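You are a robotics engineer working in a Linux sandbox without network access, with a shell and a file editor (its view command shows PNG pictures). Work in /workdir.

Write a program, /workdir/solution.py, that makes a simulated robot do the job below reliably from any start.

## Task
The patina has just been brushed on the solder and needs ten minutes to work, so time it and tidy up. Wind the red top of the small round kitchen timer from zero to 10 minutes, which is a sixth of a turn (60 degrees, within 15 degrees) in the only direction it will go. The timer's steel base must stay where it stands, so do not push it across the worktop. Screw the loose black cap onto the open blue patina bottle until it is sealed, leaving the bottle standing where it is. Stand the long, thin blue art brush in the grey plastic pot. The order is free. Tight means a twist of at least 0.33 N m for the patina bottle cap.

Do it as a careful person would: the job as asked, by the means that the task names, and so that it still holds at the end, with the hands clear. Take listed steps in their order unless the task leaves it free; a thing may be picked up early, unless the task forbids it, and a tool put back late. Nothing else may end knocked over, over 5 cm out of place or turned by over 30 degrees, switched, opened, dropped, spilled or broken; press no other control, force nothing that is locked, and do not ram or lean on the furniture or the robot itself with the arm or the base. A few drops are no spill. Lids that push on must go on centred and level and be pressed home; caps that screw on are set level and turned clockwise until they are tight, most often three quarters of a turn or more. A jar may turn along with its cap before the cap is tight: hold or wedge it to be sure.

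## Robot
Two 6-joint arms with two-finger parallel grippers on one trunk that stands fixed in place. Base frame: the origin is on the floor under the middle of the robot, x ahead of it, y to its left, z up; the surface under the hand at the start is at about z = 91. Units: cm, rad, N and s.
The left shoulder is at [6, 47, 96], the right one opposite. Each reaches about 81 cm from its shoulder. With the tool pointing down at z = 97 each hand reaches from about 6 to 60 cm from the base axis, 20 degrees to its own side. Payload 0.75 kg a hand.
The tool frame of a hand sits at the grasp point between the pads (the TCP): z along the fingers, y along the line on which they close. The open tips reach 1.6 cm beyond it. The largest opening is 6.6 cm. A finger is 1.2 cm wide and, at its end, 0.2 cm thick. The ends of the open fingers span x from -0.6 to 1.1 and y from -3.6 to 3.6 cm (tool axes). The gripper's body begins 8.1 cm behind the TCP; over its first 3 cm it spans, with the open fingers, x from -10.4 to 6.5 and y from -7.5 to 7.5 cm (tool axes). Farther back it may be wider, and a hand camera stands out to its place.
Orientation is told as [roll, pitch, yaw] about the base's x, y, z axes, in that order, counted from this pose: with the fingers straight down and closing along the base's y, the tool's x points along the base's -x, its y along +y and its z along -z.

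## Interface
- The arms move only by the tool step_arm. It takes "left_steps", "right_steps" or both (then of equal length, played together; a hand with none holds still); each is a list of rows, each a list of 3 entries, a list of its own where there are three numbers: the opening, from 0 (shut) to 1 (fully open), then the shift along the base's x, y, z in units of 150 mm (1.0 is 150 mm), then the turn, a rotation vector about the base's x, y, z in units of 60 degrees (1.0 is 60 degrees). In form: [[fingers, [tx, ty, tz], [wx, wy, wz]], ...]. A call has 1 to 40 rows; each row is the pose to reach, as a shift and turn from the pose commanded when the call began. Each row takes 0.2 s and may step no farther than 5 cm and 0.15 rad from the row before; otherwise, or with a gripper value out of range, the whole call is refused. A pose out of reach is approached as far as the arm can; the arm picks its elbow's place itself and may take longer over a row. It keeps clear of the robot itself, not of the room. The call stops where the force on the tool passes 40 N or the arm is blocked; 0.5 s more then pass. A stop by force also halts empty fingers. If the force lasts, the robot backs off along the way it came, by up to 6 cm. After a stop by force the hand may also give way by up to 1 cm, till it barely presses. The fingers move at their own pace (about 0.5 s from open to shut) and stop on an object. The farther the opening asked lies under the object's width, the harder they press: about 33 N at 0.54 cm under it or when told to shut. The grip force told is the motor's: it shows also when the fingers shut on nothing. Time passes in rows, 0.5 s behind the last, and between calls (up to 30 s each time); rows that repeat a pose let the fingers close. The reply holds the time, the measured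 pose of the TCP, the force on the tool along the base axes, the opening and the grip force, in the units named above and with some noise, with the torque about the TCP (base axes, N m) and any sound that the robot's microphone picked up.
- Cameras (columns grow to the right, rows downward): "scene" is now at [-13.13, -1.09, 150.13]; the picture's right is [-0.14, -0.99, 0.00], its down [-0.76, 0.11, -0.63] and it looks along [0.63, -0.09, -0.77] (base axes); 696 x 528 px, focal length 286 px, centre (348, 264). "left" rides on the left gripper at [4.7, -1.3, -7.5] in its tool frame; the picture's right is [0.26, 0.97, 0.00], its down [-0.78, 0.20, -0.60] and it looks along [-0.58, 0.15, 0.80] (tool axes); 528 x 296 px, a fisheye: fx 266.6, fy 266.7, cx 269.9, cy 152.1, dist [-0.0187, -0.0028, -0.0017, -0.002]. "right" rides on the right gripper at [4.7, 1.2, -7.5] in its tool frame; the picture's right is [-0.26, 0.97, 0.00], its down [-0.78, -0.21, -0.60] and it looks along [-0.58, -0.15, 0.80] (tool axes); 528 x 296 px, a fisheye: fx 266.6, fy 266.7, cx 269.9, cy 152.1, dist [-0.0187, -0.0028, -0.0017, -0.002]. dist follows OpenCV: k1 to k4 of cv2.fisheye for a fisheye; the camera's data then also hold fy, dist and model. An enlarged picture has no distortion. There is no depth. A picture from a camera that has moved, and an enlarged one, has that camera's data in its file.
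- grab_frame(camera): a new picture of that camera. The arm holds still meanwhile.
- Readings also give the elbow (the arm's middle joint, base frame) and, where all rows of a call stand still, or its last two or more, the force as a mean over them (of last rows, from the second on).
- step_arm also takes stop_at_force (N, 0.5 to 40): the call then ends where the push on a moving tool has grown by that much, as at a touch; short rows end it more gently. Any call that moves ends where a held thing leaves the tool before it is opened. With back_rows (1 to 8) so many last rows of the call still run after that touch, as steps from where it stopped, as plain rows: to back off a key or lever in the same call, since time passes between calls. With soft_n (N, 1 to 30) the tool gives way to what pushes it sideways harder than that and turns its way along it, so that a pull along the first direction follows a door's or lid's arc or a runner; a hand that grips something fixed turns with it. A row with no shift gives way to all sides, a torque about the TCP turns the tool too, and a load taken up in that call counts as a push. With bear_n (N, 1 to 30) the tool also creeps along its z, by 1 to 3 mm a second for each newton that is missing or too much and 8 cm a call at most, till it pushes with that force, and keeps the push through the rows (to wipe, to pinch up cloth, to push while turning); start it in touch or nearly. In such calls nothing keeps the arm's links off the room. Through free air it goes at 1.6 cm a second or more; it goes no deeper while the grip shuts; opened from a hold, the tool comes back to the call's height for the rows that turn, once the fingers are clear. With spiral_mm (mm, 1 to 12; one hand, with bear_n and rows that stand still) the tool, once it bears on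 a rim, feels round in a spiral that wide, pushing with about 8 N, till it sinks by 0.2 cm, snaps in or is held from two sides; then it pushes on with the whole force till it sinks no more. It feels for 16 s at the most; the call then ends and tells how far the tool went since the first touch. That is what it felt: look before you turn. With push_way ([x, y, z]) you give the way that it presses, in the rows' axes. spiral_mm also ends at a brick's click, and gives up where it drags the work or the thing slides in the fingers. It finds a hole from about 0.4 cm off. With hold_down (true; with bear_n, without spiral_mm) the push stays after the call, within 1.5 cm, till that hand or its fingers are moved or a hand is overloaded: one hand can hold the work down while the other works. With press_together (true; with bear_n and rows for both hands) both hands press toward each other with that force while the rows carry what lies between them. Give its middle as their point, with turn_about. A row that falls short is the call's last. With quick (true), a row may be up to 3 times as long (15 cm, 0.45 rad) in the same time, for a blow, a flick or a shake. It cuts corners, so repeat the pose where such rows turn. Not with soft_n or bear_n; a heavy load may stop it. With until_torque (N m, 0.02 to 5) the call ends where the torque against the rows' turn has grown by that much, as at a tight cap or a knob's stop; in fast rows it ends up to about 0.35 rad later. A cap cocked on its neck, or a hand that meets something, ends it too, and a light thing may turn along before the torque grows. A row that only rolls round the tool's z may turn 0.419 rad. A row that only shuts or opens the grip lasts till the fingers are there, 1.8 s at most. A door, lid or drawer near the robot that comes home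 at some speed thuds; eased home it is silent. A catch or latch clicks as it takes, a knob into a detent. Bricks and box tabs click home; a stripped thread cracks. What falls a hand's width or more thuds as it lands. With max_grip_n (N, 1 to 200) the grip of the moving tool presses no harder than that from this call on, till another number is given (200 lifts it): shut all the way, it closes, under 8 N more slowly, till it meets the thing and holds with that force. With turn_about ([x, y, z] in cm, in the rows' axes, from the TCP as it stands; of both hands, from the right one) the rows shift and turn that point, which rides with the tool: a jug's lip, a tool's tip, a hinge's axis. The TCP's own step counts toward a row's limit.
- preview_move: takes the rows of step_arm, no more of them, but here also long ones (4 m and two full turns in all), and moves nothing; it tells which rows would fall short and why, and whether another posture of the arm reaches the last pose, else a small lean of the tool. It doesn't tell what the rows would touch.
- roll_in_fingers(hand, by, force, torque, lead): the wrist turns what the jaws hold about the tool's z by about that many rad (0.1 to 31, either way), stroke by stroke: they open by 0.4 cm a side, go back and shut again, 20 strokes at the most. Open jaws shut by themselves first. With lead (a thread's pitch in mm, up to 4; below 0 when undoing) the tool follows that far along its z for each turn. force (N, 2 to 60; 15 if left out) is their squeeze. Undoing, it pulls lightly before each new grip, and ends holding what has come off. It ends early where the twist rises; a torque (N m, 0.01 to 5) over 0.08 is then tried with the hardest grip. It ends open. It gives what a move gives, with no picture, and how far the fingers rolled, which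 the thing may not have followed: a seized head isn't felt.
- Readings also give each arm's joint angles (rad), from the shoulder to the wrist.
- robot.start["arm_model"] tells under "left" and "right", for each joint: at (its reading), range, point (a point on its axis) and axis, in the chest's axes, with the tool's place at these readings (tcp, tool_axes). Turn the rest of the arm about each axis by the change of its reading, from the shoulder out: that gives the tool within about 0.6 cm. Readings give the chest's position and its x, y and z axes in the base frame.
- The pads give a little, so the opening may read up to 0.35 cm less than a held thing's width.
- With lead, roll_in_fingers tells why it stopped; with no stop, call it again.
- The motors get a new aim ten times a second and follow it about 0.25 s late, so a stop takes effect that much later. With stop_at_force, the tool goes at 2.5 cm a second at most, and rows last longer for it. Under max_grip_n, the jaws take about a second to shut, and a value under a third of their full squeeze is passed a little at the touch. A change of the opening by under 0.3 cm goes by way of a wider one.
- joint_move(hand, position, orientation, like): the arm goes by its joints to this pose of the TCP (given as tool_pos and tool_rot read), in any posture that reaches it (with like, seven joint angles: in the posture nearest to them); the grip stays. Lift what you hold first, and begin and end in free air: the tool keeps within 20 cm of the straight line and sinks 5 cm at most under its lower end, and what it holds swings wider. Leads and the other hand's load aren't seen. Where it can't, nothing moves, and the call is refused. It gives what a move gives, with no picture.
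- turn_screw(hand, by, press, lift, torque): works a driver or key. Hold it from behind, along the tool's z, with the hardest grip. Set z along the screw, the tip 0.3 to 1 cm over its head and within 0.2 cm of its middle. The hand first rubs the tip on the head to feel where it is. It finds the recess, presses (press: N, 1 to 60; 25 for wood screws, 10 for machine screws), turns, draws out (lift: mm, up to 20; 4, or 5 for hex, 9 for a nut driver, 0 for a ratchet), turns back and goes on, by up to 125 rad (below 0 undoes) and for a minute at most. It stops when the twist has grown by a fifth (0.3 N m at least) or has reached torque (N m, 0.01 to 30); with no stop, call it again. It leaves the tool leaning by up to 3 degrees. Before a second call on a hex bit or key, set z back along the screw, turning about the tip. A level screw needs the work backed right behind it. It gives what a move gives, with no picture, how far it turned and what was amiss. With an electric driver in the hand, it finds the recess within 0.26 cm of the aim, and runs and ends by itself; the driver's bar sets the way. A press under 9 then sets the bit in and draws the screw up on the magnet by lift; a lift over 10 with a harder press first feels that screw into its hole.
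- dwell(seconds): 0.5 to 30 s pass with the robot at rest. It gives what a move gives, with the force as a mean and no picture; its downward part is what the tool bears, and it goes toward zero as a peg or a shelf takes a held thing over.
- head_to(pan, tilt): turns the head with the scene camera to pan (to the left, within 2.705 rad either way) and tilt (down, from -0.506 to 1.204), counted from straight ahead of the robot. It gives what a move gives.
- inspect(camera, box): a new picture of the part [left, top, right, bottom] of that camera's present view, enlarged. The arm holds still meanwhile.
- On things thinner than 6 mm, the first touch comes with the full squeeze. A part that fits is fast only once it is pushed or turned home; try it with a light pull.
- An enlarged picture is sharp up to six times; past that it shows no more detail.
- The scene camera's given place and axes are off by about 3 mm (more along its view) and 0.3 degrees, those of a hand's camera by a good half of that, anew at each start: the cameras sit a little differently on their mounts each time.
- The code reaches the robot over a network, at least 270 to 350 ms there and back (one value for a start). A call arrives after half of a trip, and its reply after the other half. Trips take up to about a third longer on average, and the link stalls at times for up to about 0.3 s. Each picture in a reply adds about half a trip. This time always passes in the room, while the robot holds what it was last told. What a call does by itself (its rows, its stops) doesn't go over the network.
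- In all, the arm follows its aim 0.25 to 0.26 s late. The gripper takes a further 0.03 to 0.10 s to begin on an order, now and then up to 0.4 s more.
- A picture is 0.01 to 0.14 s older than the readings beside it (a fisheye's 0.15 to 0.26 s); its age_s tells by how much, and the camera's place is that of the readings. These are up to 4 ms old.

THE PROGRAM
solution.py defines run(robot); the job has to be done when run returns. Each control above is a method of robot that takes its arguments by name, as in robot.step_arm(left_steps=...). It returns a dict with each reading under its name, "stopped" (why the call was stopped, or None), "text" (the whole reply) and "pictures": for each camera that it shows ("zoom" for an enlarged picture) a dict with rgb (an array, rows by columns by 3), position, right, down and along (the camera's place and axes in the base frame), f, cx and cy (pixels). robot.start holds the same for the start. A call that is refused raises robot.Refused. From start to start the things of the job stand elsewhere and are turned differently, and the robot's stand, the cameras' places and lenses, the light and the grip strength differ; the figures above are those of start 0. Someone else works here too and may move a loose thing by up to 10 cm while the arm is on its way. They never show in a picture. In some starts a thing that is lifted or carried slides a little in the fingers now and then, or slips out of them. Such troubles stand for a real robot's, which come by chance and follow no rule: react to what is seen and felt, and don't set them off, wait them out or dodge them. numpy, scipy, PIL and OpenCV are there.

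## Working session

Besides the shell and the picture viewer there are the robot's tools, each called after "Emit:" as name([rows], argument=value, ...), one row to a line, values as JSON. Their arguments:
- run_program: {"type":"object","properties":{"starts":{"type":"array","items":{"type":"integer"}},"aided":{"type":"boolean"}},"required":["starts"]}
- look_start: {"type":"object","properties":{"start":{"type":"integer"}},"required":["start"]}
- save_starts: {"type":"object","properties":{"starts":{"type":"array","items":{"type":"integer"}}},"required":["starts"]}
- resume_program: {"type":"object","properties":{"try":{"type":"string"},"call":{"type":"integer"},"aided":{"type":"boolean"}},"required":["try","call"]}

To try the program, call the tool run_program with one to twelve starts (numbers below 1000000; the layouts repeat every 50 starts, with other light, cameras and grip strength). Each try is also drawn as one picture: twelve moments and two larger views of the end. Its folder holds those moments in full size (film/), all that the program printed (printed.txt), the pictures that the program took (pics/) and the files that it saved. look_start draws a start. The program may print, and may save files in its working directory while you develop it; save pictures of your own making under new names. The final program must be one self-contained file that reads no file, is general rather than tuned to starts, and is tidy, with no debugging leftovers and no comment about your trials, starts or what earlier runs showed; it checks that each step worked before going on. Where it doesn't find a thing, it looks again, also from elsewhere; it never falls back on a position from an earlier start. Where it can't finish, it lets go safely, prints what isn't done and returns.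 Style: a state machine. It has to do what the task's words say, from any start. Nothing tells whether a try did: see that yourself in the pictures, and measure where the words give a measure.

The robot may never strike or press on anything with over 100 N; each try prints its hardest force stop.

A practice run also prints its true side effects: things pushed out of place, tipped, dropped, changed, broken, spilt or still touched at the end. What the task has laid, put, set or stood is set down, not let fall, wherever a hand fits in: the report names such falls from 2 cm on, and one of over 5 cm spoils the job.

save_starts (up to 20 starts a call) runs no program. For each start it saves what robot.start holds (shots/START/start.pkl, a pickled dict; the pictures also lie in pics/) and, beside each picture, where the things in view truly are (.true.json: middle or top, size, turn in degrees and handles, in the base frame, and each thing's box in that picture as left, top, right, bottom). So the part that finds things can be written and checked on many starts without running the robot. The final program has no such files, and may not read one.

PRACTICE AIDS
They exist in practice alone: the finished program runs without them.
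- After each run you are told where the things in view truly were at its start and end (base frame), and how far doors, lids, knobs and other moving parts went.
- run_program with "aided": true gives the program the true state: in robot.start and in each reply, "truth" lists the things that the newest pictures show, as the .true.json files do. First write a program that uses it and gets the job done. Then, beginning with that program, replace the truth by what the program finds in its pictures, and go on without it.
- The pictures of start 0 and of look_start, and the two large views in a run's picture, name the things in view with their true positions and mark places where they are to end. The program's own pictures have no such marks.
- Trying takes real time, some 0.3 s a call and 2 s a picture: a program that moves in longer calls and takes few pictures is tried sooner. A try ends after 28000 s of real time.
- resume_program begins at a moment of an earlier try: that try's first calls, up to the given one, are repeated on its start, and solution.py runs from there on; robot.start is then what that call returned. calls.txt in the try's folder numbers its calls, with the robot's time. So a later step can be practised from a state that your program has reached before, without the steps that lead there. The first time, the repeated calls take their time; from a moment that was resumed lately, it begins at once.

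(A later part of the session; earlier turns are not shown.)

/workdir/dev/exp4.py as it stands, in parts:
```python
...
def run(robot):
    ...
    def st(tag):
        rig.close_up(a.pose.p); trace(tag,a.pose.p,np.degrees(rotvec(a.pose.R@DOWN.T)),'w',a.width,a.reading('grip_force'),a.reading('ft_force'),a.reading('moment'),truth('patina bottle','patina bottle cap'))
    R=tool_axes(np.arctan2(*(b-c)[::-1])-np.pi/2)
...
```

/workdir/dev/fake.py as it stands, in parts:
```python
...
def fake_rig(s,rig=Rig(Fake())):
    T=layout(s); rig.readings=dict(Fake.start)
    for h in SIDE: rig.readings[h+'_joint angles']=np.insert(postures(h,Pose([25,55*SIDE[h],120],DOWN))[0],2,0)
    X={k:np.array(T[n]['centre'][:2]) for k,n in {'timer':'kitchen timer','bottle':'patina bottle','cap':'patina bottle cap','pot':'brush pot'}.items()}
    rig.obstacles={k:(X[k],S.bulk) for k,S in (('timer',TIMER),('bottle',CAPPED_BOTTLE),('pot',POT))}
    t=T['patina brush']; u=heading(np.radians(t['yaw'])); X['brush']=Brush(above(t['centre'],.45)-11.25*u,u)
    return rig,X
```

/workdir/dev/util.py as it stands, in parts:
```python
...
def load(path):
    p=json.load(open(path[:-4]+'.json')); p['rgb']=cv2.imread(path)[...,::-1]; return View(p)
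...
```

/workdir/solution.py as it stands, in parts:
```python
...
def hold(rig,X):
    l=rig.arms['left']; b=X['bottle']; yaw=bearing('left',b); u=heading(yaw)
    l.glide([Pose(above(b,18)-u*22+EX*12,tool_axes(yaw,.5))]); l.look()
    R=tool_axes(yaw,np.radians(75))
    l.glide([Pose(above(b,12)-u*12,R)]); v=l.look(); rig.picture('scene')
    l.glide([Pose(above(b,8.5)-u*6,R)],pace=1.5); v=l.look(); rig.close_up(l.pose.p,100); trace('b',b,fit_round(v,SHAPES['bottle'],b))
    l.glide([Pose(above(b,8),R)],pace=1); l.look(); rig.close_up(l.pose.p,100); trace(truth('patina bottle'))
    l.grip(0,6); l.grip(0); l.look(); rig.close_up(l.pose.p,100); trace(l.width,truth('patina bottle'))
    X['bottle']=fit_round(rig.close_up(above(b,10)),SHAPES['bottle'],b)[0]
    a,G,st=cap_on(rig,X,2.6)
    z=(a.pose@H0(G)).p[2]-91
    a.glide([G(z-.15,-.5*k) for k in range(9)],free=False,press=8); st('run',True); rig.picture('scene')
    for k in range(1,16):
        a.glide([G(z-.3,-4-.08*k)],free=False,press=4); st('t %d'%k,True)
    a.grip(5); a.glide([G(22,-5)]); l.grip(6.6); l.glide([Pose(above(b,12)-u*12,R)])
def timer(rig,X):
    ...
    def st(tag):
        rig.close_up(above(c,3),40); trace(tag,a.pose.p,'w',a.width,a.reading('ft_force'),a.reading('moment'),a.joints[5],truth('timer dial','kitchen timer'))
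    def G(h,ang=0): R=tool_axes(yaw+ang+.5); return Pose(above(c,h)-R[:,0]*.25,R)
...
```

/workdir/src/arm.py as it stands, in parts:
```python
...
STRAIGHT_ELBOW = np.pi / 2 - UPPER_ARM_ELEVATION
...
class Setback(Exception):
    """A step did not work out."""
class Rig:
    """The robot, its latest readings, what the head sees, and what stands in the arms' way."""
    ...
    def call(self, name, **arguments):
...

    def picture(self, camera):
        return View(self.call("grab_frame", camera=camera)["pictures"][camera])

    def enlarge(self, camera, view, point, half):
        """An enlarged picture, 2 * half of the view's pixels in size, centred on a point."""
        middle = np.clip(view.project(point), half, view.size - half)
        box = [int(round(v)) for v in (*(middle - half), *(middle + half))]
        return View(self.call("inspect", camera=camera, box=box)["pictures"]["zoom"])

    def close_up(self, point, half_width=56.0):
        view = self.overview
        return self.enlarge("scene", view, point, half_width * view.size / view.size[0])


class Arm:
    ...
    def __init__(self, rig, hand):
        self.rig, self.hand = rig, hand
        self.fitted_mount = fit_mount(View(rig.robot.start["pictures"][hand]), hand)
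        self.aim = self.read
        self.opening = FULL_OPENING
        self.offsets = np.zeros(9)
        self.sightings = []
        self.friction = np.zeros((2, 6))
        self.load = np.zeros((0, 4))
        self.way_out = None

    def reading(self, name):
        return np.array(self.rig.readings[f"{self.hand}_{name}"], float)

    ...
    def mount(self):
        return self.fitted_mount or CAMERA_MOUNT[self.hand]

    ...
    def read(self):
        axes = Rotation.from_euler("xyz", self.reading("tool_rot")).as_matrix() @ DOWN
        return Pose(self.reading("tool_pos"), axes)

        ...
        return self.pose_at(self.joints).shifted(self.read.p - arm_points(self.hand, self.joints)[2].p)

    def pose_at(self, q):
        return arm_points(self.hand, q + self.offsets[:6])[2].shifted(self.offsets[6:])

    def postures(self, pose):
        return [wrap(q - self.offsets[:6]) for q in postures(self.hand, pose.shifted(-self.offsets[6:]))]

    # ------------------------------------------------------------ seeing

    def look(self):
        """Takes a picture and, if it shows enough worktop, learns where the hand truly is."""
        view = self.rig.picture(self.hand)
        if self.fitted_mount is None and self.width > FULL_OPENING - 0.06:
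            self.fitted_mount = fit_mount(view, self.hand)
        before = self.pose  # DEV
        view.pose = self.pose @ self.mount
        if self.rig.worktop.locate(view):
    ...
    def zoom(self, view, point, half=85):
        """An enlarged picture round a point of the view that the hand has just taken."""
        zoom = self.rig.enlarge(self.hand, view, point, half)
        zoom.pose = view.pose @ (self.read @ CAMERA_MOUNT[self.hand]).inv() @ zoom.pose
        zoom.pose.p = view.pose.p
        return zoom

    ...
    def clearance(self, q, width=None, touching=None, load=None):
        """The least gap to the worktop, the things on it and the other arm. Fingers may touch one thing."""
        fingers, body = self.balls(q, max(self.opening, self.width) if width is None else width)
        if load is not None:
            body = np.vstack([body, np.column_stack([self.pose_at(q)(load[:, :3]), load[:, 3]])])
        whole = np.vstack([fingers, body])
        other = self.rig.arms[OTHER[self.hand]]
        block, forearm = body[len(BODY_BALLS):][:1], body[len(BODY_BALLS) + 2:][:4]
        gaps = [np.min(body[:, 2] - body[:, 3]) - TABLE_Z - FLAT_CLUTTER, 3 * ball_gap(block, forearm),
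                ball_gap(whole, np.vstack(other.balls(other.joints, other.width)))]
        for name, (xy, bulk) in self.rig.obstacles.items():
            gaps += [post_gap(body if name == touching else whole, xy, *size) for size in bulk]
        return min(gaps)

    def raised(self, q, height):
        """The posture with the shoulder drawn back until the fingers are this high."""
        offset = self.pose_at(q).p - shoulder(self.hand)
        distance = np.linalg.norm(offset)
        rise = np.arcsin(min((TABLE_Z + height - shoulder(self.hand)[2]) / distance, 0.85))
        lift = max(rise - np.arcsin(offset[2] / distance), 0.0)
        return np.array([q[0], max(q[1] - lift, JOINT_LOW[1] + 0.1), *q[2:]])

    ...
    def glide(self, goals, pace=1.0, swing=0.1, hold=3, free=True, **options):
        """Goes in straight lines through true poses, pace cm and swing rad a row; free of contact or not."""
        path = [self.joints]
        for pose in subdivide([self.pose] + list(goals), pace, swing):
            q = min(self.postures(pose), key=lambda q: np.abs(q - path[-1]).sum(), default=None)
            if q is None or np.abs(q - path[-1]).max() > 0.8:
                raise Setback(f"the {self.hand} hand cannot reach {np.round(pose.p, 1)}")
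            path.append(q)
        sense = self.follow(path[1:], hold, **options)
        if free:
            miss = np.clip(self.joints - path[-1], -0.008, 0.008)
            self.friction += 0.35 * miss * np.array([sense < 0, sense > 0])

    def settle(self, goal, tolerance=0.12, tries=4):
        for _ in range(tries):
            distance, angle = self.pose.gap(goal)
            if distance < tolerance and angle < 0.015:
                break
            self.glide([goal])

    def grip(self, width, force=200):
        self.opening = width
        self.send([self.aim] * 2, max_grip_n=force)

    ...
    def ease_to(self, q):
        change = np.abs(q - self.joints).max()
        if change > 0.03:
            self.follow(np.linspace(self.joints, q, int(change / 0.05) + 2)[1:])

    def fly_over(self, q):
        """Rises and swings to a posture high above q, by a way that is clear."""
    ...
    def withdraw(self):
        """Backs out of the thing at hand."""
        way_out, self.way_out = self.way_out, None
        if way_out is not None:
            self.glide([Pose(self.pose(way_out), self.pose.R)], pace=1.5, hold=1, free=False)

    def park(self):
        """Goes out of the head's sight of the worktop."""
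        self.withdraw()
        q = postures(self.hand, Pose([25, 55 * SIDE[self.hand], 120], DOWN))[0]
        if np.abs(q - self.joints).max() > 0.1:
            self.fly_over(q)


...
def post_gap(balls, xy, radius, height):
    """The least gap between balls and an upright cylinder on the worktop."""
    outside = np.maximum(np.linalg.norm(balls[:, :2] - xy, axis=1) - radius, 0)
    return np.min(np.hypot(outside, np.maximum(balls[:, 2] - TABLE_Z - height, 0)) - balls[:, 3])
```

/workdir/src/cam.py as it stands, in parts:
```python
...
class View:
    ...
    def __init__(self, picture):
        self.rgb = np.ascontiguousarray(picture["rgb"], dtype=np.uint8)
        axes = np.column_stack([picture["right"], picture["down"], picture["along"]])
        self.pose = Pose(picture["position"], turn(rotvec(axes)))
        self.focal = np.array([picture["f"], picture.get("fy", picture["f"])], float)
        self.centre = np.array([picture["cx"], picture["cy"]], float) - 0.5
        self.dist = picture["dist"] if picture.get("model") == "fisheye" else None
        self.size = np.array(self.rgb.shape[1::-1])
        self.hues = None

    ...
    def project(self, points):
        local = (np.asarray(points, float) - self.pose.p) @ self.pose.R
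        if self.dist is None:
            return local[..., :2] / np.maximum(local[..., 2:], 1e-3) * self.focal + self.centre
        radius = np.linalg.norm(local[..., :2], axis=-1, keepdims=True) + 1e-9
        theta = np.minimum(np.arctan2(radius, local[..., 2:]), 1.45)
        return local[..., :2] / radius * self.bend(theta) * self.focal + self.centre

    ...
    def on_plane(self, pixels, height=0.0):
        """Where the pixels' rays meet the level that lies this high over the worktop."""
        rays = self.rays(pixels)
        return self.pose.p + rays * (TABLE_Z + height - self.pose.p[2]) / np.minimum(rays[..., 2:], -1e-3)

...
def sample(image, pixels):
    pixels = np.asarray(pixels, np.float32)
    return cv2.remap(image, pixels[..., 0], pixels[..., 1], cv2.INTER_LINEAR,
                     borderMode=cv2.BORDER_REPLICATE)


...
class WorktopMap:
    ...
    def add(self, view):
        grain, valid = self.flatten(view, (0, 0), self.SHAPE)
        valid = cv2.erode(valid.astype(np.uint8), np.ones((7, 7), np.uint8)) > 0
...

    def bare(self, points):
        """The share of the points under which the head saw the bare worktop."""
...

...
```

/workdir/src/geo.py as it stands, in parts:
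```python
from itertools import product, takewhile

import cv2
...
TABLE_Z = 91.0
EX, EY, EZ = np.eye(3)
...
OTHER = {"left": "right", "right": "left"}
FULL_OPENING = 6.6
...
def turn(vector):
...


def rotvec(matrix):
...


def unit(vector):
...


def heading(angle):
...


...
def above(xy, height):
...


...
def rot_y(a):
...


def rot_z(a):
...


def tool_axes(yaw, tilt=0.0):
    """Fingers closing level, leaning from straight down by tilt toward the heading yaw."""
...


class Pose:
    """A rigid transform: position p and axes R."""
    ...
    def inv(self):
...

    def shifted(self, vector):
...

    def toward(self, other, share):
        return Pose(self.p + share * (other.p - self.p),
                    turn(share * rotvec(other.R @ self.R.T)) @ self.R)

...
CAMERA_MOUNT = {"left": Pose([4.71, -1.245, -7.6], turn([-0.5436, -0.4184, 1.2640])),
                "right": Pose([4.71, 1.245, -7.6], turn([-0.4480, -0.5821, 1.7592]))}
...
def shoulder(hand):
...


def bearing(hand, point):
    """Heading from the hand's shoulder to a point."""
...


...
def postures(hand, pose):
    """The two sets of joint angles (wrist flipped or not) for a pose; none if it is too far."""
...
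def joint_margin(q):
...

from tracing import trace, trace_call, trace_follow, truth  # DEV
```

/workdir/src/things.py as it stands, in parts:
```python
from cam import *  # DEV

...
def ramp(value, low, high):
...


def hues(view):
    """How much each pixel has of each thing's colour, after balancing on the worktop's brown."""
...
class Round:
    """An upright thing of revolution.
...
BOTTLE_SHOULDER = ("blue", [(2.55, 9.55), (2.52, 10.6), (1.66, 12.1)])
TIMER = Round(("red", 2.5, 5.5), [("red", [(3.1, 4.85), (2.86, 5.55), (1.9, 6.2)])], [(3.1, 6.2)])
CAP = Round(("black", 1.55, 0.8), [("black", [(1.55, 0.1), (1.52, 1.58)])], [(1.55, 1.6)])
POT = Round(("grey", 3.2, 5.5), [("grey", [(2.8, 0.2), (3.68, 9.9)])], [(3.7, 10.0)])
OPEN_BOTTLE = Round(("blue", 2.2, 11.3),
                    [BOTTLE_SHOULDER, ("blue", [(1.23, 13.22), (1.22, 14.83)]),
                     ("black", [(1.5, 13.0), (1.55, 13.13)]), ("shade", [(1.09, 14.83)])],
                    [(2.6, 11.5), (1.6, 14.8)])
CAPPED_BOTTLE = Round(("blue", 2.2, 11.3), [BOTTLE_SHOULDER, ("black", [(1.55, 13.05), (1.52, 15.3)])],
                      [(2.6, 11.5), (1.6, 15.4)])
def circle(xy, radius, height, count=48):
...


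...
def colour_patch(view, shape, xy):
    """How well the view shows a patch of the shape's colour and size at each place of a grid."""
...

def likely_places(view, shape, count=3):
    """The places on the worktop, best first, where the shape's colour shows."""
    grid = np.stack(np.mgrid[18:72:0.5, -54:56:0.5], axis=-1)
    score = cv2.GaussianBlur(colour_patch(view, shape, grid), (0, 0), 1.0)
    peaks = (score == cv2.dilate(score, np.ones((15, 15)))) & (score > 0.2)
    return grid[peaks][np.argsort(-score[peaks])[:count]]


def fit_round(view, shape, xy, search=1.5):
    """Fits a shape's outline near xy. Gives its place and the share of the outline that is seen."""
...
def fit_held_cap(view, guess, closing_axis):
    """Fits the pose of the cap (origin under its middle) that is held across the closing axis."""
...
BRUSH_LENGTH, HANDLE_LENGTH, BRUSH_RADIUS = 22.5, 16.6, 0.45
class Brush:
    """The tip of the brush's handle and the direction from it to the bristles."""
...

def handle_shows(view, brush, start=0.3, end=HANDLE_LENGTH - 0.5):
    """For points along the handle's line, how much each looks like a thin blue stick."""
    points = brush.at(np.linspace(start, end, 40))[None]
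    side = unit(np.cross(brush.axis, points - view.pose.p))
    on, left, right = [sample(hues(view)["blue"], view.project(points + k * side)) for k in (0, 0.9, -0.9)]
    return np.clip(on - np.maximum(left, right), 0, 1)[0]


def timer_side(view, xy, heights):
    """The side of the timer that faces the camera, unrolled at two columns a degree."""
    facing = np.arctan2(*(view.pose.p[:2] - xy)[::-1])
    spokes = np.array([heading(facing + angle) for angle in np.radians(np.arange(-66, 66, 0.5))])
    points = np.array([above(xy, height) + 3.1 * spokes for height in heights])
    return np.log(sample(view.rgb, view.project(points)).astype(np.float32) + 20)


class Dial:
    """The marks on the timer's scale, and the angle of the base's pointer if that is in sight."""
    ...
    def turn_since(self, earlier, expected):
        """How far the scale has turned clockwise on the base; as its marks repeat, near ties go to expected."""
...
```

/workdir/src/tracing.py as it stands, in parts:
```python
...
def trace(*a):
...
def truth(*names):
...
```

```bash
cd /workdir && python3 - <<'EOF'
s=open('src/geo.py').read()
s=s.replace("from itertools import product, takewhile\n","from contextlib import contextmanager, suppress\nfrom enum import Enum, auto\nfrom itertools import product, takewhile\n")
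s=s.replace('''    def toward(self''','''    def turned(self, angle, xy):
        """This pose turned about the upright through xy."""
        return Pose(above(xy, 0) + rot_z(angle) @ (self.p - above(xy, 0)), rot_z(angle) @ self.R)

    def toward(self''')
open('src/geo.py','w').write(s)

s=open('src/cam.py').read()
s=s.replace('''        self.pose = Pose(picture["position"], turn(rotvec(axes)))''','''        self.pose = self.told = Pose(picture["position"], turn(rotvec(axes)))''')
open('src/cam.py','w').write(s)

s=open('src/arm.py').read()
s=s.replace('''        zoom.pose = view.pose @ (self.read @ CAMERA_MOUNT[self.hand]).inv() @ zoom.pose
        zoom.pose.p = view.pose.p
''','''        zoom.pose = view.pose @ view.told.inv() @ zoom.told
''')
s=s.replace('''    def picture(self, camera):''','''    @contextmanager
    def supposing(self, name, xy, bulk):
        """Lets plans be made as if a thing stood at xy."""
        real = self.obstacles
        self.obstacles = {**real, name: (xy, bulk)}
        try:
            yield
        finally:
            self.obstacles = real

    def picture(self, camera):''')
s=s.replace('''        self.way_out = None

    def reading''','''        self.way_out = None
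        self.supposed = None

    def reading''')
s=s.replace('''        block, forearm =''','''        others = other.balls(other.joints if other.supposed is None else other.supposed, other.width)
        block, forearm =''').replace("np.vstack(other.balls(other.joints, other.width))","np.vstack(others)")
s=s.replace('''    # ------------------------------------------------------------ seeing
''','''    def posture_near(self, pose, near):
        q = min(self.postures(pose), key=lambda q: np.abs(q - near).sum(), default=None)
        if q is None or np.abs(q - near).max() > 0.8:
            raise Setback(f"the {self.hand} hand cannot reach {np.round(pose.p, 1)}")
        return q

    # ------------------------------------------------------------ seeing
''')
s=s.replace('''            q = min(self.postures(pose), key=lambda q: np.abs(q - path[-1]).sum(), default=None)
            if q is None or np.abs(q - path[-1]).max() > 0.8:
                raise Setback(f"the {self.hand} hand cannot reach {np.round(pose.p, 1)}")
            path.append(q)
''','''            path.append(self.posture_near(pose, path[-1]))
''')
open('src/arm.py','w').write(s)

s=open('src/things.py').read()
a=s.index('def handle_shows'); b=s.index('def timer_side')
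s=s[:a]+'''def handle_shows(view, brush, distances):
    """How much the brush's line looks like a thin blue stick at these distances from its tip."""
    points = brush.at(distances)[None]
    side = unit(np.cross(brush.axis, points - view.pose.p))
    on, left, right = [sample(hues(view)["blue"], view.project(points + k * side)) for k in (0, 0.9, -0.9)]
    return np.clip(on - np.maximum(left, right), 0, 1)[0]


def fit_held_brush(view, tool, held):
    """The brush in the tool's frame, allowing for a slide and a swivel between the pads; None if unseen."""
    pads = held.at(-held.tip[0] / held.axis[0])
    distances = np.arange(-3.0, HANDLE_LENGTH + 3.0, 0.25)
    sign = np.where((distances > 0) & (distances < HANDLE_LENGTH), 1, -1)
    side = unit(np.cross(tool.R @ held.axis, tool.p - view.pose.p))
    fits = []
    for slide, swivel, aside in product(np.linspace(-3, 3, 21), np.linspace(-0.5, 0.5, 41), np.linspace(-0.6, 0.6, 5)):
        axis = rot_y(swivel) @ held.axis
        guess = Brush(pads - (np.linalg.norm(pads - held.tip) + slide) * axis, axis)
        shows = handle_shows(view, guess.moved(tool.shifted(aside * side)), distances)
        fits.append((shows @ sign - 0.8 * abs(slide) - 20 * abs(swivel) - 2 * abs(aside),
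                     np.mean(shows[(distances > 0.3) & (distances < 4)]), guess))
    _, tip_shows, best = max(fits, key=lambda fit: fit[0])
    return best if tip_shows > 0.6 else None


def stands_in_pot(view, pot):
    """Whether a blue handle shows in the pot's mouth and rises out of it."""
    mouth = np.array([circle(pot, radius, 10.0, 120) for radius in np.arange(0.2, 3.4, 0.15)])
    in_mouth = np.mean(sample(hues(view)["blue"], view.project(mouth)))
    rising = max(np.mean(handle_shows(view, Brush(foot, rim - foot), np.linspace(11.5, 15.5, 12)))
                 for foot in circle(pot, 2.2, 0.5, 12) for rim in circle(pot, 3.0, 10.0, 48))
    trace("   in pot", in_mouth, rising)  # DEV
    return in_mouth > 0.01 and rising > 0.7


'''+s[b:]
open('src/things.py','w').write(s)
EOF
cat > src/plan.py <<'EOF'
from arm import *  # DEV

# ---------------------------------------------------------------- choosing how to take hold

TILTS = (0.0, 0.15, 0.3, 0.42, 0.54, 0.66)
HOVER = np.array([0.0, 0.0, -4.8])
CAP_OPENING, BRUSH_OPENING = 5.0, 2.8
POT_FLOOR, POT_RIM = 0.4, 10.0
CAP_ON_TABLE, CAP_ON_RIM, CAP_SEATED = 0.8, 15.6, 14.6


class Plan:
    """Poses that an arm is to take in turn, with what else was chosen for them."""

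    def __init__(self, cost, poses, **choices):
        self.cost, self.poses, self.arm, self.path = cost, poses, None, None
        self.__dict__.update(choices)


def cost_of(plan):
    return plan.cost if plan else np.inf


def strain(arm, q, width, touching):
    """How awkward a posture is: stretched, near a limit or close to things. Infinite if it won't do."""
    bend, margin = q[2] + arm.offsets[2] - STRAIGHT_ELBOW, joint_margin(q)
    if bend < 0.4 or margin < 0.06 or abs(q[4]) < 0.18:
        return np.inf
    gap = arm.clearance(q, width, touching)
    if gap < 0.6:
        return np.inf
    return (2 * ramp(bend, 0.7, 0.4) ** 2 + ramp(margin, 0.3, 0.06) + ramp(abs(q[4]), 0.35, 0.18)
            + 2 * ramp(gap, 2.5, 0.6) ** 2)


def best_plan(arm, plans, width, touching=None, sequel=None):
    """The least awkward plan, counting in the plan that sequel makes to follow it; None if none will do."""
    best = None
    for plan in sorted(plans, key=cost_of):
        if plan.cost >= cost_of(best):
            break
        options = list(takewhile(len, map(arm.postures, plan.poses)))
        if len(options) < len(plan.poses):
            continue
        paths, costs = np.swapaxes(options, 0, 1), [np.inf, np.inf]
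        for wrist, path in enumerate(paths):
            if np.all(np.abs(np.diff(path, axis=0)) < 0.9) and min(map(joint_margin, path)) > 0.06:
                way_down = [arm.raised(path[0], plan.poses[0].p[2] - TABLE_Z + rise) for rise in (4, 8)]
                costs[wrist] = max(strain(arm, q, width, touching) for q in [*way_down, *path]) + abs(path[0, 3]) / 20
        plan.cost, plan.arm, plan.path = plan.cost + min(costs), arm, paths[np.argmin(costs)]
        if sequel and plan.cost < cost_of(best):
            plan.cost += sequel(plan)
        best = min(best, plan, key=cost_of)
    return best


def hovering(pose):
    return Pose(pose(HOVER), pose.R)


def pinch(point, axes, below):
    """The pose that has a point between the pads, with the fingertips reaching this far below it."""
    corner = 0.55 * abs(axes[2, 0])
    return Pose(point - axes @ (0.3, 0.0, 1.6 + (below - corner) / axes[2, 2]), axes)


def cap_grasp(xy, height, axes):
    return pinch(above(xy, height), axes, 0.58)


def timer_grasp(xy, axes):
    return pinch(above(xy, 4.5), axes, 0.6)


def brush_grasp(brush, distance, axes):
    return pinch(brush.at(distance), axes, 0.35 - abs(axes[2, 1]))


def plan_look(arm, xy, tilts=TILTS):
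    """A pose from which the hand's camera sees the worktop round xy."""
    plans = []
    for tilt, yaw, height in product(tilts, (0.0, -0.4, 0.4), (21.0, 17.0)):
        axes = tool_axes(bearing(arm.hand, xy) + yaw, tilt)
        pose = Pose(above(xy, 0) - axes @ (-2.5, 0.0, height / np.cos(tilt)), axes)
        plans.append(Plan(2 * tilt + abs(yaw) + (21 - height) / 8, [pose]))
    return best_plan(arm, plans, FULL_OPENING)


def plan_cap_pick(arm, xy, tilt):
    poses = {yaw: cap_grasp(xy, CAP_ON_TABLE, tool_axes(bearing(arm.hand, xy) + yaw, tilt))
             for yaw in np.linspace(-2.8, 2.8, 29)}
    plans = [Plan(0.2 * abs(yaw), [hovering(pose), pose]) for yaw, pose in poses.items()]
    return best_plan(arm, plans, CAP_OPENING, "cap")


def plan_screwing(arm, xy, tilts=TILTS):
    """How to turn the cap of the bottle at xy: the hand's tilt, and how far a stroke reaches back and on."""
    best = None
    yaws = np.linspace(2.8, -2.8, 57)
    for tilt in takewhile(lambda tilt: 4 * tilt < cost_of(best), tilts):
        poses = [cap_grasp(xy, CAP_SEATED, tool_axes(bearing(arm.hand, xy) + yaw, tilt)) for yaw in yaws]
        strains = np.array([strain(arm, options[0], CAP_OPENING, "bottle") if options else np.inf
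                            for options in map(arm.postures, poses)] + [np.inf])
        plans = []
        for entry in np.flatnonzero(np.isfinite(strains)):
            blocked = np.flatnonzero(strains > max(1.3, strains[entry] + 0.5))
            back = yaws[max(blocked[blocked < entry], default=-1) + 1] - yaws[entry]
            onward = yaws[entry] - yaws[blocked[blocked > entry][0] - 1]
            if back + onward > 0.35:
                plans.append(Plan(4 * tilt + 6 * max(1.0 - back - onward, 0) + 0.3 * abs(yaws[entry]),
                                  [hovering(poses[entry]), poses[entry]], tilt=tilt, back=back, onward=onward))
        best = min(best, best_plan(arm, plans, CAP_OPENING, "bottle"), key=cost_of)
    return best


def plan_hold(arm, xy):
    """How to take the bottle at xy from the side so that the other hand has room to turn its cap."""
    other = arm.rig.arms[OTHER[arm.hand]]
    unhindered = cost_of(plan_screwing(other, xy))

    def hindrance(plan):
        arm.supposed = plan.path[-1]
        cost = cost_of(plan_screwing(other, xy))
        arm.supposed = None
        return cost - unhindered

    plans = []
    for tilt, yaw, height, depth in product((1.3, 1.4, 1.5, 1.58), np.linspace(-0.75, 0.75, 11), (8, 9.6), (0, 0.7)):
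        axes = tool_axes(bearing(arm.hand, xy) + yaw, tilt)
        pose = Pose(above(xy, height) - depth * axes[:, 2], axes)
        cost = 3 * abs(tilt - 1.5) + 0.5 * abs(yaw) + 0.5 * depth + 0.1 * (height - 8)
        plans.append(Plan(cost, [hovering(pose), pose]))
    return best_plan(arm, plans, FULL_OPENING, "bottle", hindrance) if unhindered < np.inf else None


def plan_carry(arm, xy, spot):
    """How to take the bottle by its cap from xy to a spot, if nothing stands between."""
    swept = np.column_stack([np.linspace(above(xy, 1), above(spot, 1), 10), np.full(10, 2.6)])
    for name, (place, bulk) in arm.rig.obstacles.items():
        if name != "bottle":
            gaps = [post_gap(balls, place, *bulk[0]) for balls in (swept, swept[[0, -1]])]
            if gaps[0] < max(0.3, min(1.5, gaps[1] - 0.1)):
                return None
    plans = []
    for tilt, yaw in product(TILTS, (0.0, -0.5, 0.5)):
        axes = tool_axes(bearing(arm.hand, xy) + yaw, tilt)
        here, there = cap_grasp(xy, CAP_SEATED, axes), cap_grasp(spot, CAP_SEATED, axes)
        plans.append(Plan(4 * tilt + abs(yaw), [hovering(here), here, there, hovering(there)]))
    return best_plan(arm, plans, CAP_OPENING, "bottle")


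def plan_winding(arm, xy, angle):
    plans = []
    for tilt, yaw in product(TILTS, np.linspace(-1.8, 1.8, 25)):
        pose = timer_grasp(xy, tool_axes(bearing(arm.hand, xy) + yaw + angle / 2, tilt))
        arc = [pose.turned(-share * angle, xy) for share in np.linspace(0, 1, 4)]
        plans.append(Plan(4 * tilt + 0.3 * abs(yaw), [hovering(arc[0]), *arc, hovering(arc[-1])], angle=angle))
    return best_plan(arm, plans, FULL_OPENING, "timer")


def plan_brush_pick(arm, brush, distances, sequel=None):
    """How to pinch the lying brush at one of these distances from its tip, best the first."""
    along = np.arctan2(brush.axis[1], brush.axis[0])
    plans = []
    for distance, tilt, flip, roll in product(distances, np.linspace(-0.8, 0.8, 17), (0, np.pi), (0, -0.25, 0.25)):
        pose = brush_grasp(brush, distance, turn(roll * brush.axis) @ tool_axes(along + flip, tilt))
        plans.append(Plan(2 * abs(tilt) + 8 * abs(roll) + 0.3 * abs(distance - distances[0]),
                          [hovering(pose), pose], distance=distance, held=brush.moved(pose.inv())))
    return best_plan(arm, plans, BRUSH_OPENING, sequel=sequel)


def plan_standing(arm, held, pot):
    """How to lower the held brush, handle first, to the floor of the pot, and to back away."""
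    plans = []
    upright = turn(np.arccos(held.axis[2]) * unit(np.cross(held.axis, EZ)))
    leans = [(0.0, 0.0)] + list(product((0.17, 0.33), np.arange(6) * np.pi / 3))
    for spin, (lean, toward) in product(np.arange(20) * np.pi / 10, leans):
        axes = rot_z(spin) @ upright
        outward = heading(np.arctan2(axes[1, 2], axes[0, 2]) + toward)
        axes = turn(lean * np.cross(EZ, outward)) @ axes
        tips = np.linspace(above(pot, POT_RIM + 3.0), above(pot, POT_FLOOR + 0.3) - 4.5 * lean * outward, 4)
        poses = [Pose(tip - axes @ held.tip, axes) for tip in tips]
        plans.append(Plan(1.5 * (0.33 - lean) + 0.3 * (1 - np.cos(toward)), poses + [hovering(poses[-1])], tips=tips))
    return best_plan(arm, plans, FULL_OPENING)
EOF
cat > src/job.py <<'EOF'
from plan import *  # DEV

# ---------------------------------------------------------------- keeping track of the things

LOOKS = {"timer": [TIMER], "pot": [POT], "bottle": [OPEN_BOTTLE, CAPPED_BOTTLE], "cap": [CAP]}
LEAST_OUTLINE = {"timer": 0.6, "pot": 0.5, "bottle": 0.55, "cap": 0.65}


class Scene:
    """Where the things were last seen."""

    def __init__(self, rig):
        self.rig = rig
        self.shapes = {}
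        self.brush = None

    def place(self, name):
        return self.rig.obstacles[name][0]

    def note(self, name, shape, xy):
        self.shapes[name] = shape
        self.rig.obstacles[name] = (xy, shape.bulk)

    def survey(self):
        """With the arms out of the way, maps the worktop and finds what the head can see on it."""
        rig = self.rig
        for arm in rig.arms.values():
            arm.park()
        if rig.overview is None:
            rig.call("head_to", pan=0.0, tilt=0.8)
        rig.overview = rig.picture("scene")
        views = [rig.close_up(above(xy, 0), 0.28 * rig.overview.focal[0])
                 for xy in ((42, -28), (42, 30), (42, 0), (68, -10), (68, 33))]
        for view in views:
            rig.worktop.add(view)
        self.brush = max(map(find_brush, views), key=lambda found: found[1])[0]
        rig.obstacles, self.shapes = {}, {}
        for name in LOOKS:
            if name != "cap" or self.shapes.get("bottle") is not CAPPED_BOTTLE:
                self.spot(name, rig.overview, rig.close_up)
        if "pot" in self.shapes and stands_in_pot(rig.close_up(above(self.place("pot"), 11)), self.place("pot")):
            rig.obstacles["brush"] = (self.place("pot"), STANDING_BRUSH)
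        trace("survey", {k: v[0] for k, v in rig.obstacles.items()}, self.shapes.get("bottle") is CAPPED_BOTTLE, self.brush and (self.brush.at(11.25), self.brush.axis))  # DEV

    def spot(self, name, view, enlarge, near=None):
        """Looks for a thing by its colour, and makes sure by its outline in an enlarged picture."""
        _, radius, height = LOOKS[name][0].core
        for guess in likely_places(view, LOOKS[name][0], near):
            zoom = enlarge(above(guess, height))
            fits = [(*fit_round(zoom, shape, fit_round(zoom, shape, guess, 1.3 * radius)[0], 0.8), shape)
                    for shape in LOOKS[name]]
            xy, seen, shape = max(fits, key=lambda fit: fit[1])
            trace("   spot", name, guess, xy, [round(fit[1], 2) for fit in fits])  # DEV
            if seen > LEAST_OUTLINE[name]:
                self.note(name, shape, xy)
                return True
        return False

    def hand_views(self, first):
        """Pictures from the hands: behind one thing that may hide others from the head, then all over."""
        rig = self.rig
        spots = [np.array(xy, float) for xy in product((36, 55), (-30, -8, 14, 36))]
        if first in rig.obstacles:
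            behind = rig.overview.on_plane(rig.overview.project(above(self.place(first), 8)))[:2]
            spots = sorted(spots + [behind], key=lambda xy: np.linalg.norm(xy - behind))
        for xy in spots:
            arm = rig.arms["left" if xy[1] > 0 else "right"]
            rig.arms[OTHER[arm.hand]].park()
            plan = plan_look(arm, xy)
            if plan:
                arm.fly_over(plan.path[0])
                arm.ease_to(plan.path[0])
                yield arm, arm.look()

    def find(self, name):
        if name in self.shapes:
            return self.place(name)
        for arm, view in self.hand_views("bottle"):
            if self.spot(name, view, lambda point: arm.zoom(view, point)):
                return self.place(name)
        raise Setback(f"the {name} was not found")

    def find_brush(self):
        if self.brush is None:
            self.brush = next(filter(None, (find_brush(view)[0] for _, view in self.hand_views("pot"))), None)
        if self.brush is None:
            raise Setback("the brush was not found")
        return self.brush

    def check_unmoved(self):
        """Makes sure from the head that no thing has turned up somewhere else."""
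        view = self.rig.picture("scene")
        for name, shape in list(self.shapes.items()):
            old = self.place(name)
            if colour_patch(view, shape, old[None, None])[0, 0] < 0.45:
                moved = self.spot(name, view, self.rig.close_up, old) and np.linalg.norm(self.place(name) - old) > 1.5
                if moved:
                    raise Setback(f"the {name} has moved")
                self.note(name, shape, old)

    def sight(self, view, name):
        """A thing's exact place, from the camera of a hand that is close to it."""
        xy, seen = fit_round(view, self.shapes[name], self.place(name))
        trace("   sight", name, xy - self.place(name), seen)  # DEV
        if seen < 0.45:
            raise Setback(f"the {name} is not where it was")
        self.note(name, self.shapes[name], xy)
        return xy


# ---------------------------------------------------------------- the job

STANDING_BRUSH = [(10.0, 21.5)]
THREAD_LEAD = 0.3 / (2 * np.pi)
TIGHT_TWIST = 0.5
TEN_MINUTES = np.radians(60.0)
RUN_DOWN = np.radians(0.1)
TRIES = 5


class State(Enum):
    SURVEY = auto()
    PICK_CAP = auto()
    SEAT_CAP = auto()
    HOLD_BOTTLE = auto()
    FETCH_BOTTLE = auto()
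    TIGHTEN_CAP = auto()
    RETURN_BOTTLE = auto()
    PICK_BRUSH = auto()
    FETCH_BRUSH = auto()
    STAND_BRUSH = auto()
    WIND_TIMER = auto()
    LET_GO = auto()
    DONE = auto()


def needed(plan, purpose):
    if plan is None:
        raise Setback(f"no way was found to {purpose}")
    trace("plan", purpose, plan.arm.hand, plan.cost, plan.path[0], "tilt", np.arccos(-plan.poses[0].R[2, 2]), {k: round(v, 2) for k, v in plan.__dict__.items() if isinstance(v, float)})  # DEV
    return plan


class Job:
    """The state machine. Each state is a method that returns the next state or raises a Setback."""

    def __init__(self, robot):
        self.rig = Rig(robot)
        self.scene = Scene(self.rig)
        self.left, self.right = self.rig.arms["left"], self.rig.arms["right"]
        self.chore = None
        self.setbacks = {chore: [] for chore in (None, "cap", "bottle", "brush", "timer")}
        self.sealed = False
        self.bottle_home = None
        self.held_cap = self.held_brush = self.picked_up = None
        self.wound, self.wound_at = 0.0, 0.0

    def run(self):
        state = State.SURVEY
        for _ in range(150):
            trace("STATE", state.name, truth("patina bottle", "patina bottle cap", "patina brush", "timer dial"))  # DEV
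            if state is State.DONE:
                break
            try:
                state = getattr(self, state.name.lower())()
            except Setback as setback:
                print(f"{state.name}: {setback}")
                trace("SETBACK", state.name, setback)  # DEV
                self.setbacks[self.chore].append(setback)
                state = State.LET_GO
        for chore in self.left_to_do():
            print(f"Not done: {chore}")

    # ------------------------------------------------------------ deciding

    def timer_reading(self):
        return max(self.wound - RUN_DOWN * (self.rig.readings["t"] - self.wound_at), 0.0)

    def left_to_do(self):
        astray = self.bottle_home is not None
        undone = {"cap": not self.sealed, "bottle": astray, "brush": "brush" not in self.rig.obstacles,
                  "timer": self.timer_reading() < TEN_MINUTES - np.radians(10)}
        return [chore for chore in undone if undone[chore]]

    def survey(self):
        self.chore = None
        if len(self.setbacks[None]) >= TRIES:
            return State.DONE
        self.scene.survey()
        chores = [chore for chore in self.left_to_do() if len(self.setbacks[chore]) < TRIES]
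        if chores == ["brush", "timer"] and not self.timer_can_wait():
            chores.reverse()
        if not chores:
            return State.DONE
        self.chore = chores[0]
        if self.chore == "cap":
            self.scene.find("bottle")
            return State.HOLD_BOTTLE if self.scene.shapes["bottle"] is CAPPED_BOTTLE else State.PICK_CAP
        return {"bottle": State.RETURN_BOTTLE, "brush": State.PICK_BRUSH, "timer": State.WIND_TIMER}[self.chore]

    def timer_can_wait(self):
        """The timer is best wound last, as it runs down, unless the standing brush would be in the way."""
        if self.timer_reading() > TEN_MINUTES * 0.6 or not {"pot", "timer"} <= set(self.scene.shapes):
            return True
        at_once = cost_of(self.winding_plan(TEN_MINUTES))
        with self.rig.supposing("brush", self.scene.place("pot"), STANDING_BRUSH):
            return cost_of(self.winding_plan(TEN_MINUTES)) <= at_once + 1.0

    def let_go(self):
        """After a setback: puts back what is carried, opens the hands and backs them off."""
        plan, self.picked_up = self.picked_up, None
        if plan and plan.arm.width > 0.35:
            with suppress(Setback):
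                plan.arm.withdraw()
                plan.arm.fly_over(plan.path[0])
                plan.arm.ease_to(plan.path[0])
                plan.arm.way_out = HOVER
                plan.arm.glide([plan.poses[1].shifted(0.2 * EZ)], free=False)
        for arm in (self.right, self.left):
            with suppress(Setback):
                arm.load = arm.load[:0]
                if arm.opening == 0:
                    arm.grip(min(arm.width + 2.0, FULL_OPENING))
                arm.park()
        return State.SURVEY

    # ------------------------------------------------------------ taking hold

    def approach(self, plan, opening=None):
        """Brings the hand to the plan's first pose and gives its picture from there."""
        arm = plan.arm
        if opening is not None and opening != arm.opening:
            arm.grip(opening)
        arm.fly_over(plan.path[0])
        arm.look()
        self.scene.check_unmoved()
        arm.ease_to(arm.posture_near(plan.poses[0], plan.path[0]))
        return arm.look()

    def close_in(self, plan, opening, grasp):
        """Brings the fingers round a thing, looking on the way; grasp(view) is the pose to end in."""
        arm = plan.arm
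        goal = grasp(self.approach(plan, opening))
        arm.way_out = HOVER
        arm.settle(Pose(goal(0.55 * HOVER), goal.R), 0.15, 3)
        goal = grasp(arm.look())
        arm.glide([goal], pace=0.6, free=False)
        arm.settle(goal, 0.15, 2)
        trace("closed in", arm.pose.p - goal.p)  # DEV
        if arm.pose.gap(goal)[0] > 0.45:
            raise Setback("the fingers did not get round the thing")
        return goal

    @staticmethod
    def squeeze(arm, name, width, force=200):
        arm.grip(0, force)
        trace("squeeze", name, arm.width, arm.reading("grip_force"))  # DEV
        if not width - 0.5 < arm.width < width + 0.35:
            raise Setback(f"the fingers closed to {arm.width:.1f} cm, not on the {name}")

    # ------------------------------------------------------------ the cap

    def pick_cap(self):
        arm, scene = self.right, self.scene
        cap = scene.find("cap")
        tilt = needed(plan_screwing(arm, scene.place("bottle")), "turn the cap").tilt
        plan = needed(plan_cap_pick(arm, cap, tilt), "pick up the cap")
        axes = plan.poses[0].R
        self.close_in(plan, CAP_OPENING, lambda view: cap_grasp(scene.sight(view, "cap"), CAP_ON_TABLE, axes))
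        self.held_cap = arm.pose.inv() @ Pose(above(scene.place("cap"), 0), np.eye(3))
        self.squeeze(arm, "cap", 3.1)
        del scene.shapes["cap"], self.rig.obstacles["cap"]
        self.picked_up = plan
        arm.withdraw()
        return State.SEAT_CAP

    def cap_in_hand(self, view):
        """Measures how the cap sits in the fingers: its middle, and the hand's tilt that makes it level."""
        arm, held = self.right, self.held_cap
        tool = view.pose @ arm.mount.inv()
        zoom = arm.zoom(view, tool(held(EZ)), 100)
        zoom.pose = tool.inv() @ zoom.pose
        fit, seen = fit_held_cap(zoom, held, EY)
        before, now = [np.arctan2(-pose.R[0, 2], -pose.R[2, 2]) for pose in (held, fit)]
        trace("held", fit(0.8 * EZ), np.degrees([before, now]), seen, arm.width)  # DEV
        if seen < 0.6 or arm.width < 2.6:
            raise Setback("the cap is not properly in the fingers")
        self.held_cap = fit if abs(now - before) > 0.08 else Pose(fit(EZ) - held.R[:, 2], held.R)
        return self.held_cap(0.8 * EZ), now if abs(now - before) > 0.08 else before

    def seat_cap(self):
        """Lowers the cap over the neck, feeling round if it lands on the rim, and starts the thread."""
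        arm, scene = self.right, self.scene
        _, tilt = self.cap_in_hand(arm.look())
        plan = needed(plan_screwing(arm, scene.place("bottle"), [tilt]), "set the cap on")
        view = self.approach(plan)
        neck = scene.sight(arm.zoom(view, above(scene.place("bottle"), 13.5)), "bottle")
        yaw = np.arctan2(-plan.poses[0].R[0, 1], plan.poses[0].R[1, 1])
        middle, tilt = self.cap_in_hand(view)

        def with_cap_at(height):
            axes = tool_axes(yaw, tilt)
            return Pose(above(neck, height) - axes @ middle, axes)

        def cap_height():
            return arm.pose(middle)[2] - TABLE_Z

        arm.way_out = 0.6 * HOVER
        arm.glide([with_cap_at(CAP_ON_RIM + 0.9)])
        middle, tilt = self.cap_in_hand(arm.look())
        arm.settle(with_cap_at(CAP_ON_RIM + 0.5), 0.08)
        trace("over", arm.pose(middle) - above(neck, 0), truth("patina bottle", "patina bottle cap"))  # DEV
        for radius in (0.0, 0.14, 0.25, 0.37, 0.2):
            if radius:
                resting = with_cap_at(cap_height())
                arm.glide([resting.turned(min(plan.back, 0.3) * np.sin(2 * angle) ** 2, neck).shifted(radius * heading(angle))
                           for angle in np.linspace(0, 2 * np.pi, 17)], hold=0, free=False, press=6)
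                trace("circled", arm.pose(middle) - above(neck, 0), truth("patina bottle", "patina bottle cap"))  # DEV
            arm.glide([with_cap_at(CAP_SEATED + 0.1)], pace=0.2, free=False)
            trace("lowered", radius, arm.pose(middle) - above(neck, 0), arm.reading("ft_force"), truth("patina bottle", "patina bottle cap"))  # DEV
            if cap_height() < CAP_SEATED + 0.42:
                break
        else:
            raise Setback("the cap does not go over the neck")
        self.picked_up, arm.way_out = None, HOVER
        arm.glide([with_cap_at(CAP_SEATED)], free=False, press=7)
        self.screw(plan, with_cap_at(cap_height()), neck, 2.6, 9)
        arm.grip(CAP_OPENING)
        arm.park()
        self.check_capped()
        return State.HOLD_BOTTLE

    def check_capped(self):
        scene = self.scene
        view = self.rig.close_up(above(scene.place("bottle"), 11))
        (_, still_open), (xy, capped) = [fit_round(view, shape, scene.place("bottle")) for shape in LOOKS["bottle"]]
        trace("capped?", xy, still_open, capped)  # DEV
        if capped < max(still_open, 0.45):
            raise Setback("the cap does not show on the bottle")
        scene.note("bottle", CAPPED_BOTTLE, xy)

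    def twist(self):
        return -self.right.reading("moment") @ self.right.read.R[:, 2]

    def screw(self, plan, entry, xy, most, press):
        """Turns the gripped cap clockwise, stroke by stroke, until tight or by most rad; tells if it is tight."""
        arm = self.right
        angle, turned, step = 0.0, 0.0, 0.9

        def at(angle):
            return entry.turned(-angle, xy).shifted(-THREAD_LEAD * min(turned, 3.0) * EZ)

        while turned < most - 0.05:
            if angle > plan.onward - 0.04:
                arm.glide([at(angle)], hold=0, free=False)
                arm.grip(CAP_OPENING)
                back = max(-plan.back, angle - (most - turned) - 0.1, angle - 2.5)
                arm.glide([at(a) for a in np.linspace(angle, back, 8)], swing=0.13)
                arm.settle(at(back), 0.12, 2)
                self.squeeze(arm, "cap", 3.1)
                angle = back
            goal = min(angle + step, angle + most - turned, plan.onward)
            arm.glide([at(a) for a in np.linspace(angle, goal, int((goal - angle) / 0.05) + 2)[1:]],
                      hold=0, free=False, press=press, until_torque=0.3)
            reached = goal + rotvec(arm.pose.R @ at(goal).R.T)[2]
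            if self.rig.readings["stopped"]:
                goal, step = reached, 0.03
            else:
                step = 0.03 if self.twist() > 0.2 else min(3 * step, 0.9)
            turned, angle = turned + max(goal - angle, 0.03), goal
            trace("screw", angle, turned, "twist", self.twist(), arm.reading("ft_force"), arm.pose.p - at(angle).p, reached - goal, truth("patina bottle", "patina bottle cap"))  # DEV
            if self.twist() > TIGHT_TWIST:
                arm.glide([at(reached - 0.005)], hold=0, free=False)
                return True
        arm.glide([at(angle)], hold=0, free=False)
        return False

    def grip_cap_on_bottle(self, plan):
        axes = plan.poses[0].R
        pose = self.close_in(plan, CAP_OPENING,
                             lambda view: cap_grasp(self.scene.sight(view, "bottle"), CAP_SEATED - 0.1, axes))
        self.squeeze(plan.arm, "cap", 3.1)
        return pose

    def hold_bottle(self):
        arm, scene = self.left, self.scene
        xy = scene.place("bottle")
        if cost_of(plan_hold(arm, xy)) > 3.5:
            return State.FETCH_BOTTLE
        for tilt, spot in ((0.0, (40, 22)), (0.8, (50, 0))):
            look = plan_look(arm, spot, [tilt])
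            if look and len(arm.sightings) < 2:
                arm.fly_over(look.path[0])
                arm.look()
        plan = needed(plan_hold(arm, xy), "hold the bottle")
        view = self.approach(plan, FULL_OPENING)
        self.check_capped()
        trace("side", fit_round(view, CAPPED_BOTTLE, xy)[0] - xy, fit_round(view, CAPPED_BOTTLE, xy)[1], (fit_round(view, CAPPED_BOTTLE, xy)[0] - xy) @ plan.poses[1].R[:2, 1])  # DEV
        arm.way_out = HOVER
        arm.glide(plan.poses)
        arm.settle(plan.poses[1], 0.15, 2)
        self.squeeze(arm, "bottle", 5.2, 7)
        self.squeeze(arm, "bottle", 5.2)
        self.check_capped()
        return State.TIGHTEN_CAP

    def tighten_cap(self):
        plan = needed(plan_screwing(self.right, self.scene.place("bottle")), "turn the cap")
        pose = self.grip_cap_on_bottle(plan)
        self.sealed = self.screw(plan, pose, self.scene.place("bottle"), 9.0, 5)
        if not self.sealed:
            raise Setback("the cap turns without getting tight")
        self.right.grip(CAP_OPENING)
        self.right.park()
        self.left.grip(FULL_OPENING)
        return State.SURVEY

    def fetch_bottle(self):
        """Brings the capped bottle just far enough for the left hand to hold it; it is put back after."""
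        xy = self.scene.place("bottle")
        spots = [xy + distance * heading(angle)[:2]
                 for distance in np.arange(1.5, 20, 1.5) for angle in np.arange(16) * np.pi / 8]
        spots.sort(key=lambda spot: np.linalg.norm(spot - xy) - 12 * self.rig.worktop.bare(circle(spot, 6.0, 0)))
        for spot in spots:
            with self.rig.supposing("bottle", spot, CAPPED_BOTTLE.bulk):
                will_do = (np.linalg.norm(spot - shoulder("left")[:2]) < 80 and plan_carry(self.right, xy, spot)
                           and cost_of(plan_hold(self.left, spot)) < 2.0)
            if will_do:
                self.bottle_home = xy if self.bottle_home is None else self.bottle_home
                self.carry_bottle(spot)
                return State.HOLD_BOTTLE
        raise Setback("the left hand cannot get at the bottle")

    def return_bottle(self):
        self.scene.find("bottle")
        self.carry_bottle(self.bottle_home)
        self.bottle_home = None
        return State.SURVEY

    def carry_bottle(self, spot):
        arm, scene = self.right, self.scene
        pose = self.grip_cap_on_bottle(needed(plan_carry(arm, scene.place("bottle"), spot), "shift the bottle"))
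        xy, lift = scene.place("bottle"), 1.0 * EZ
        arm.glide([pose.shifted(lift)], pace=0.3, free=False)
        view = self.rig.close_up(above(xy, 11))
        view.pose = view.pose.shifted(pose.p - arm.pose.p)
        body = Round(None, [BOTTLE_SHOULDER], None)
        trace("lifted", arm.pose.p - pose.p, fit_round(view, body, xy)[0] - xy, spot - xy)  # DEV
        if np.linalg.norm(fit_round(view, body, xy)[0] - xy) > 0.55:
            arm.glide([pose], pace=0.3, free=False)
            raise Setback("the bottle does not come up with its cap")
        goal = pose.shifted(above(spot, 0) - above(xy, 0))
        arm.glide([goal.shifted(lift)], pace=0.7, free=False)
        arm.glide([goal], pace=0.3, free=False)
        arm.grip(CAP_OPENING)
        scene.note("bottle", CAPPED_BOTTLE, spot)
        arm.park()
        self.check_capped()

    # ------------------------------------------------------------ the brush

    def grip_brush(self, plan):
        def grasp(view):
            old, new = self.scene.brush, find_brush(view)[0]
            trace("   brush", new and (new.at(plan.distance) - old.at(plan.distance), np.cross(old.axis, new.axis)[2]), np.mean(handle_shows(view, old, np.linspace(plan.distance - 2, plan.distance + 2, 10))))  # DEV
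            return brush_grasp(old, plan.distance, plan.poses[0].R)

        pose = self.close_in(plan, BRUSH_OPENING, grasp)
        self.held_brush = self.scene.brush.moved(plan.arm.pose.inv())
        self.squeeze(plan.arm, "brush", 0.85)
        return pose

    def brush_plan(self, brush):
        pot = self.scene.place("pot")
        return plan_brush_pick(self.left, brush, (13.5, 14.5), lambda plan: cost_of(plan_standing(self.left, plan.held, pot)))

    def pick_brush(self):
        self.scene.find("pot")
        plan = self.brush_plan(self.scene.find_brush())
        if cost_of(plan) > 3.5:
            return State.FETCH_BRUSH
        self.grip_brush(needed(plan, "pick up the brush"))
        self.picked_up = plan
        self.left.load = np.column_stack([self.held_brush.at(np.linspace(0, BRUSH_LENGTH, 9)), np.ones(9)])
        self.left.withdraw()
        return State.STAND_BRUSH

    def fetch_brush(self):
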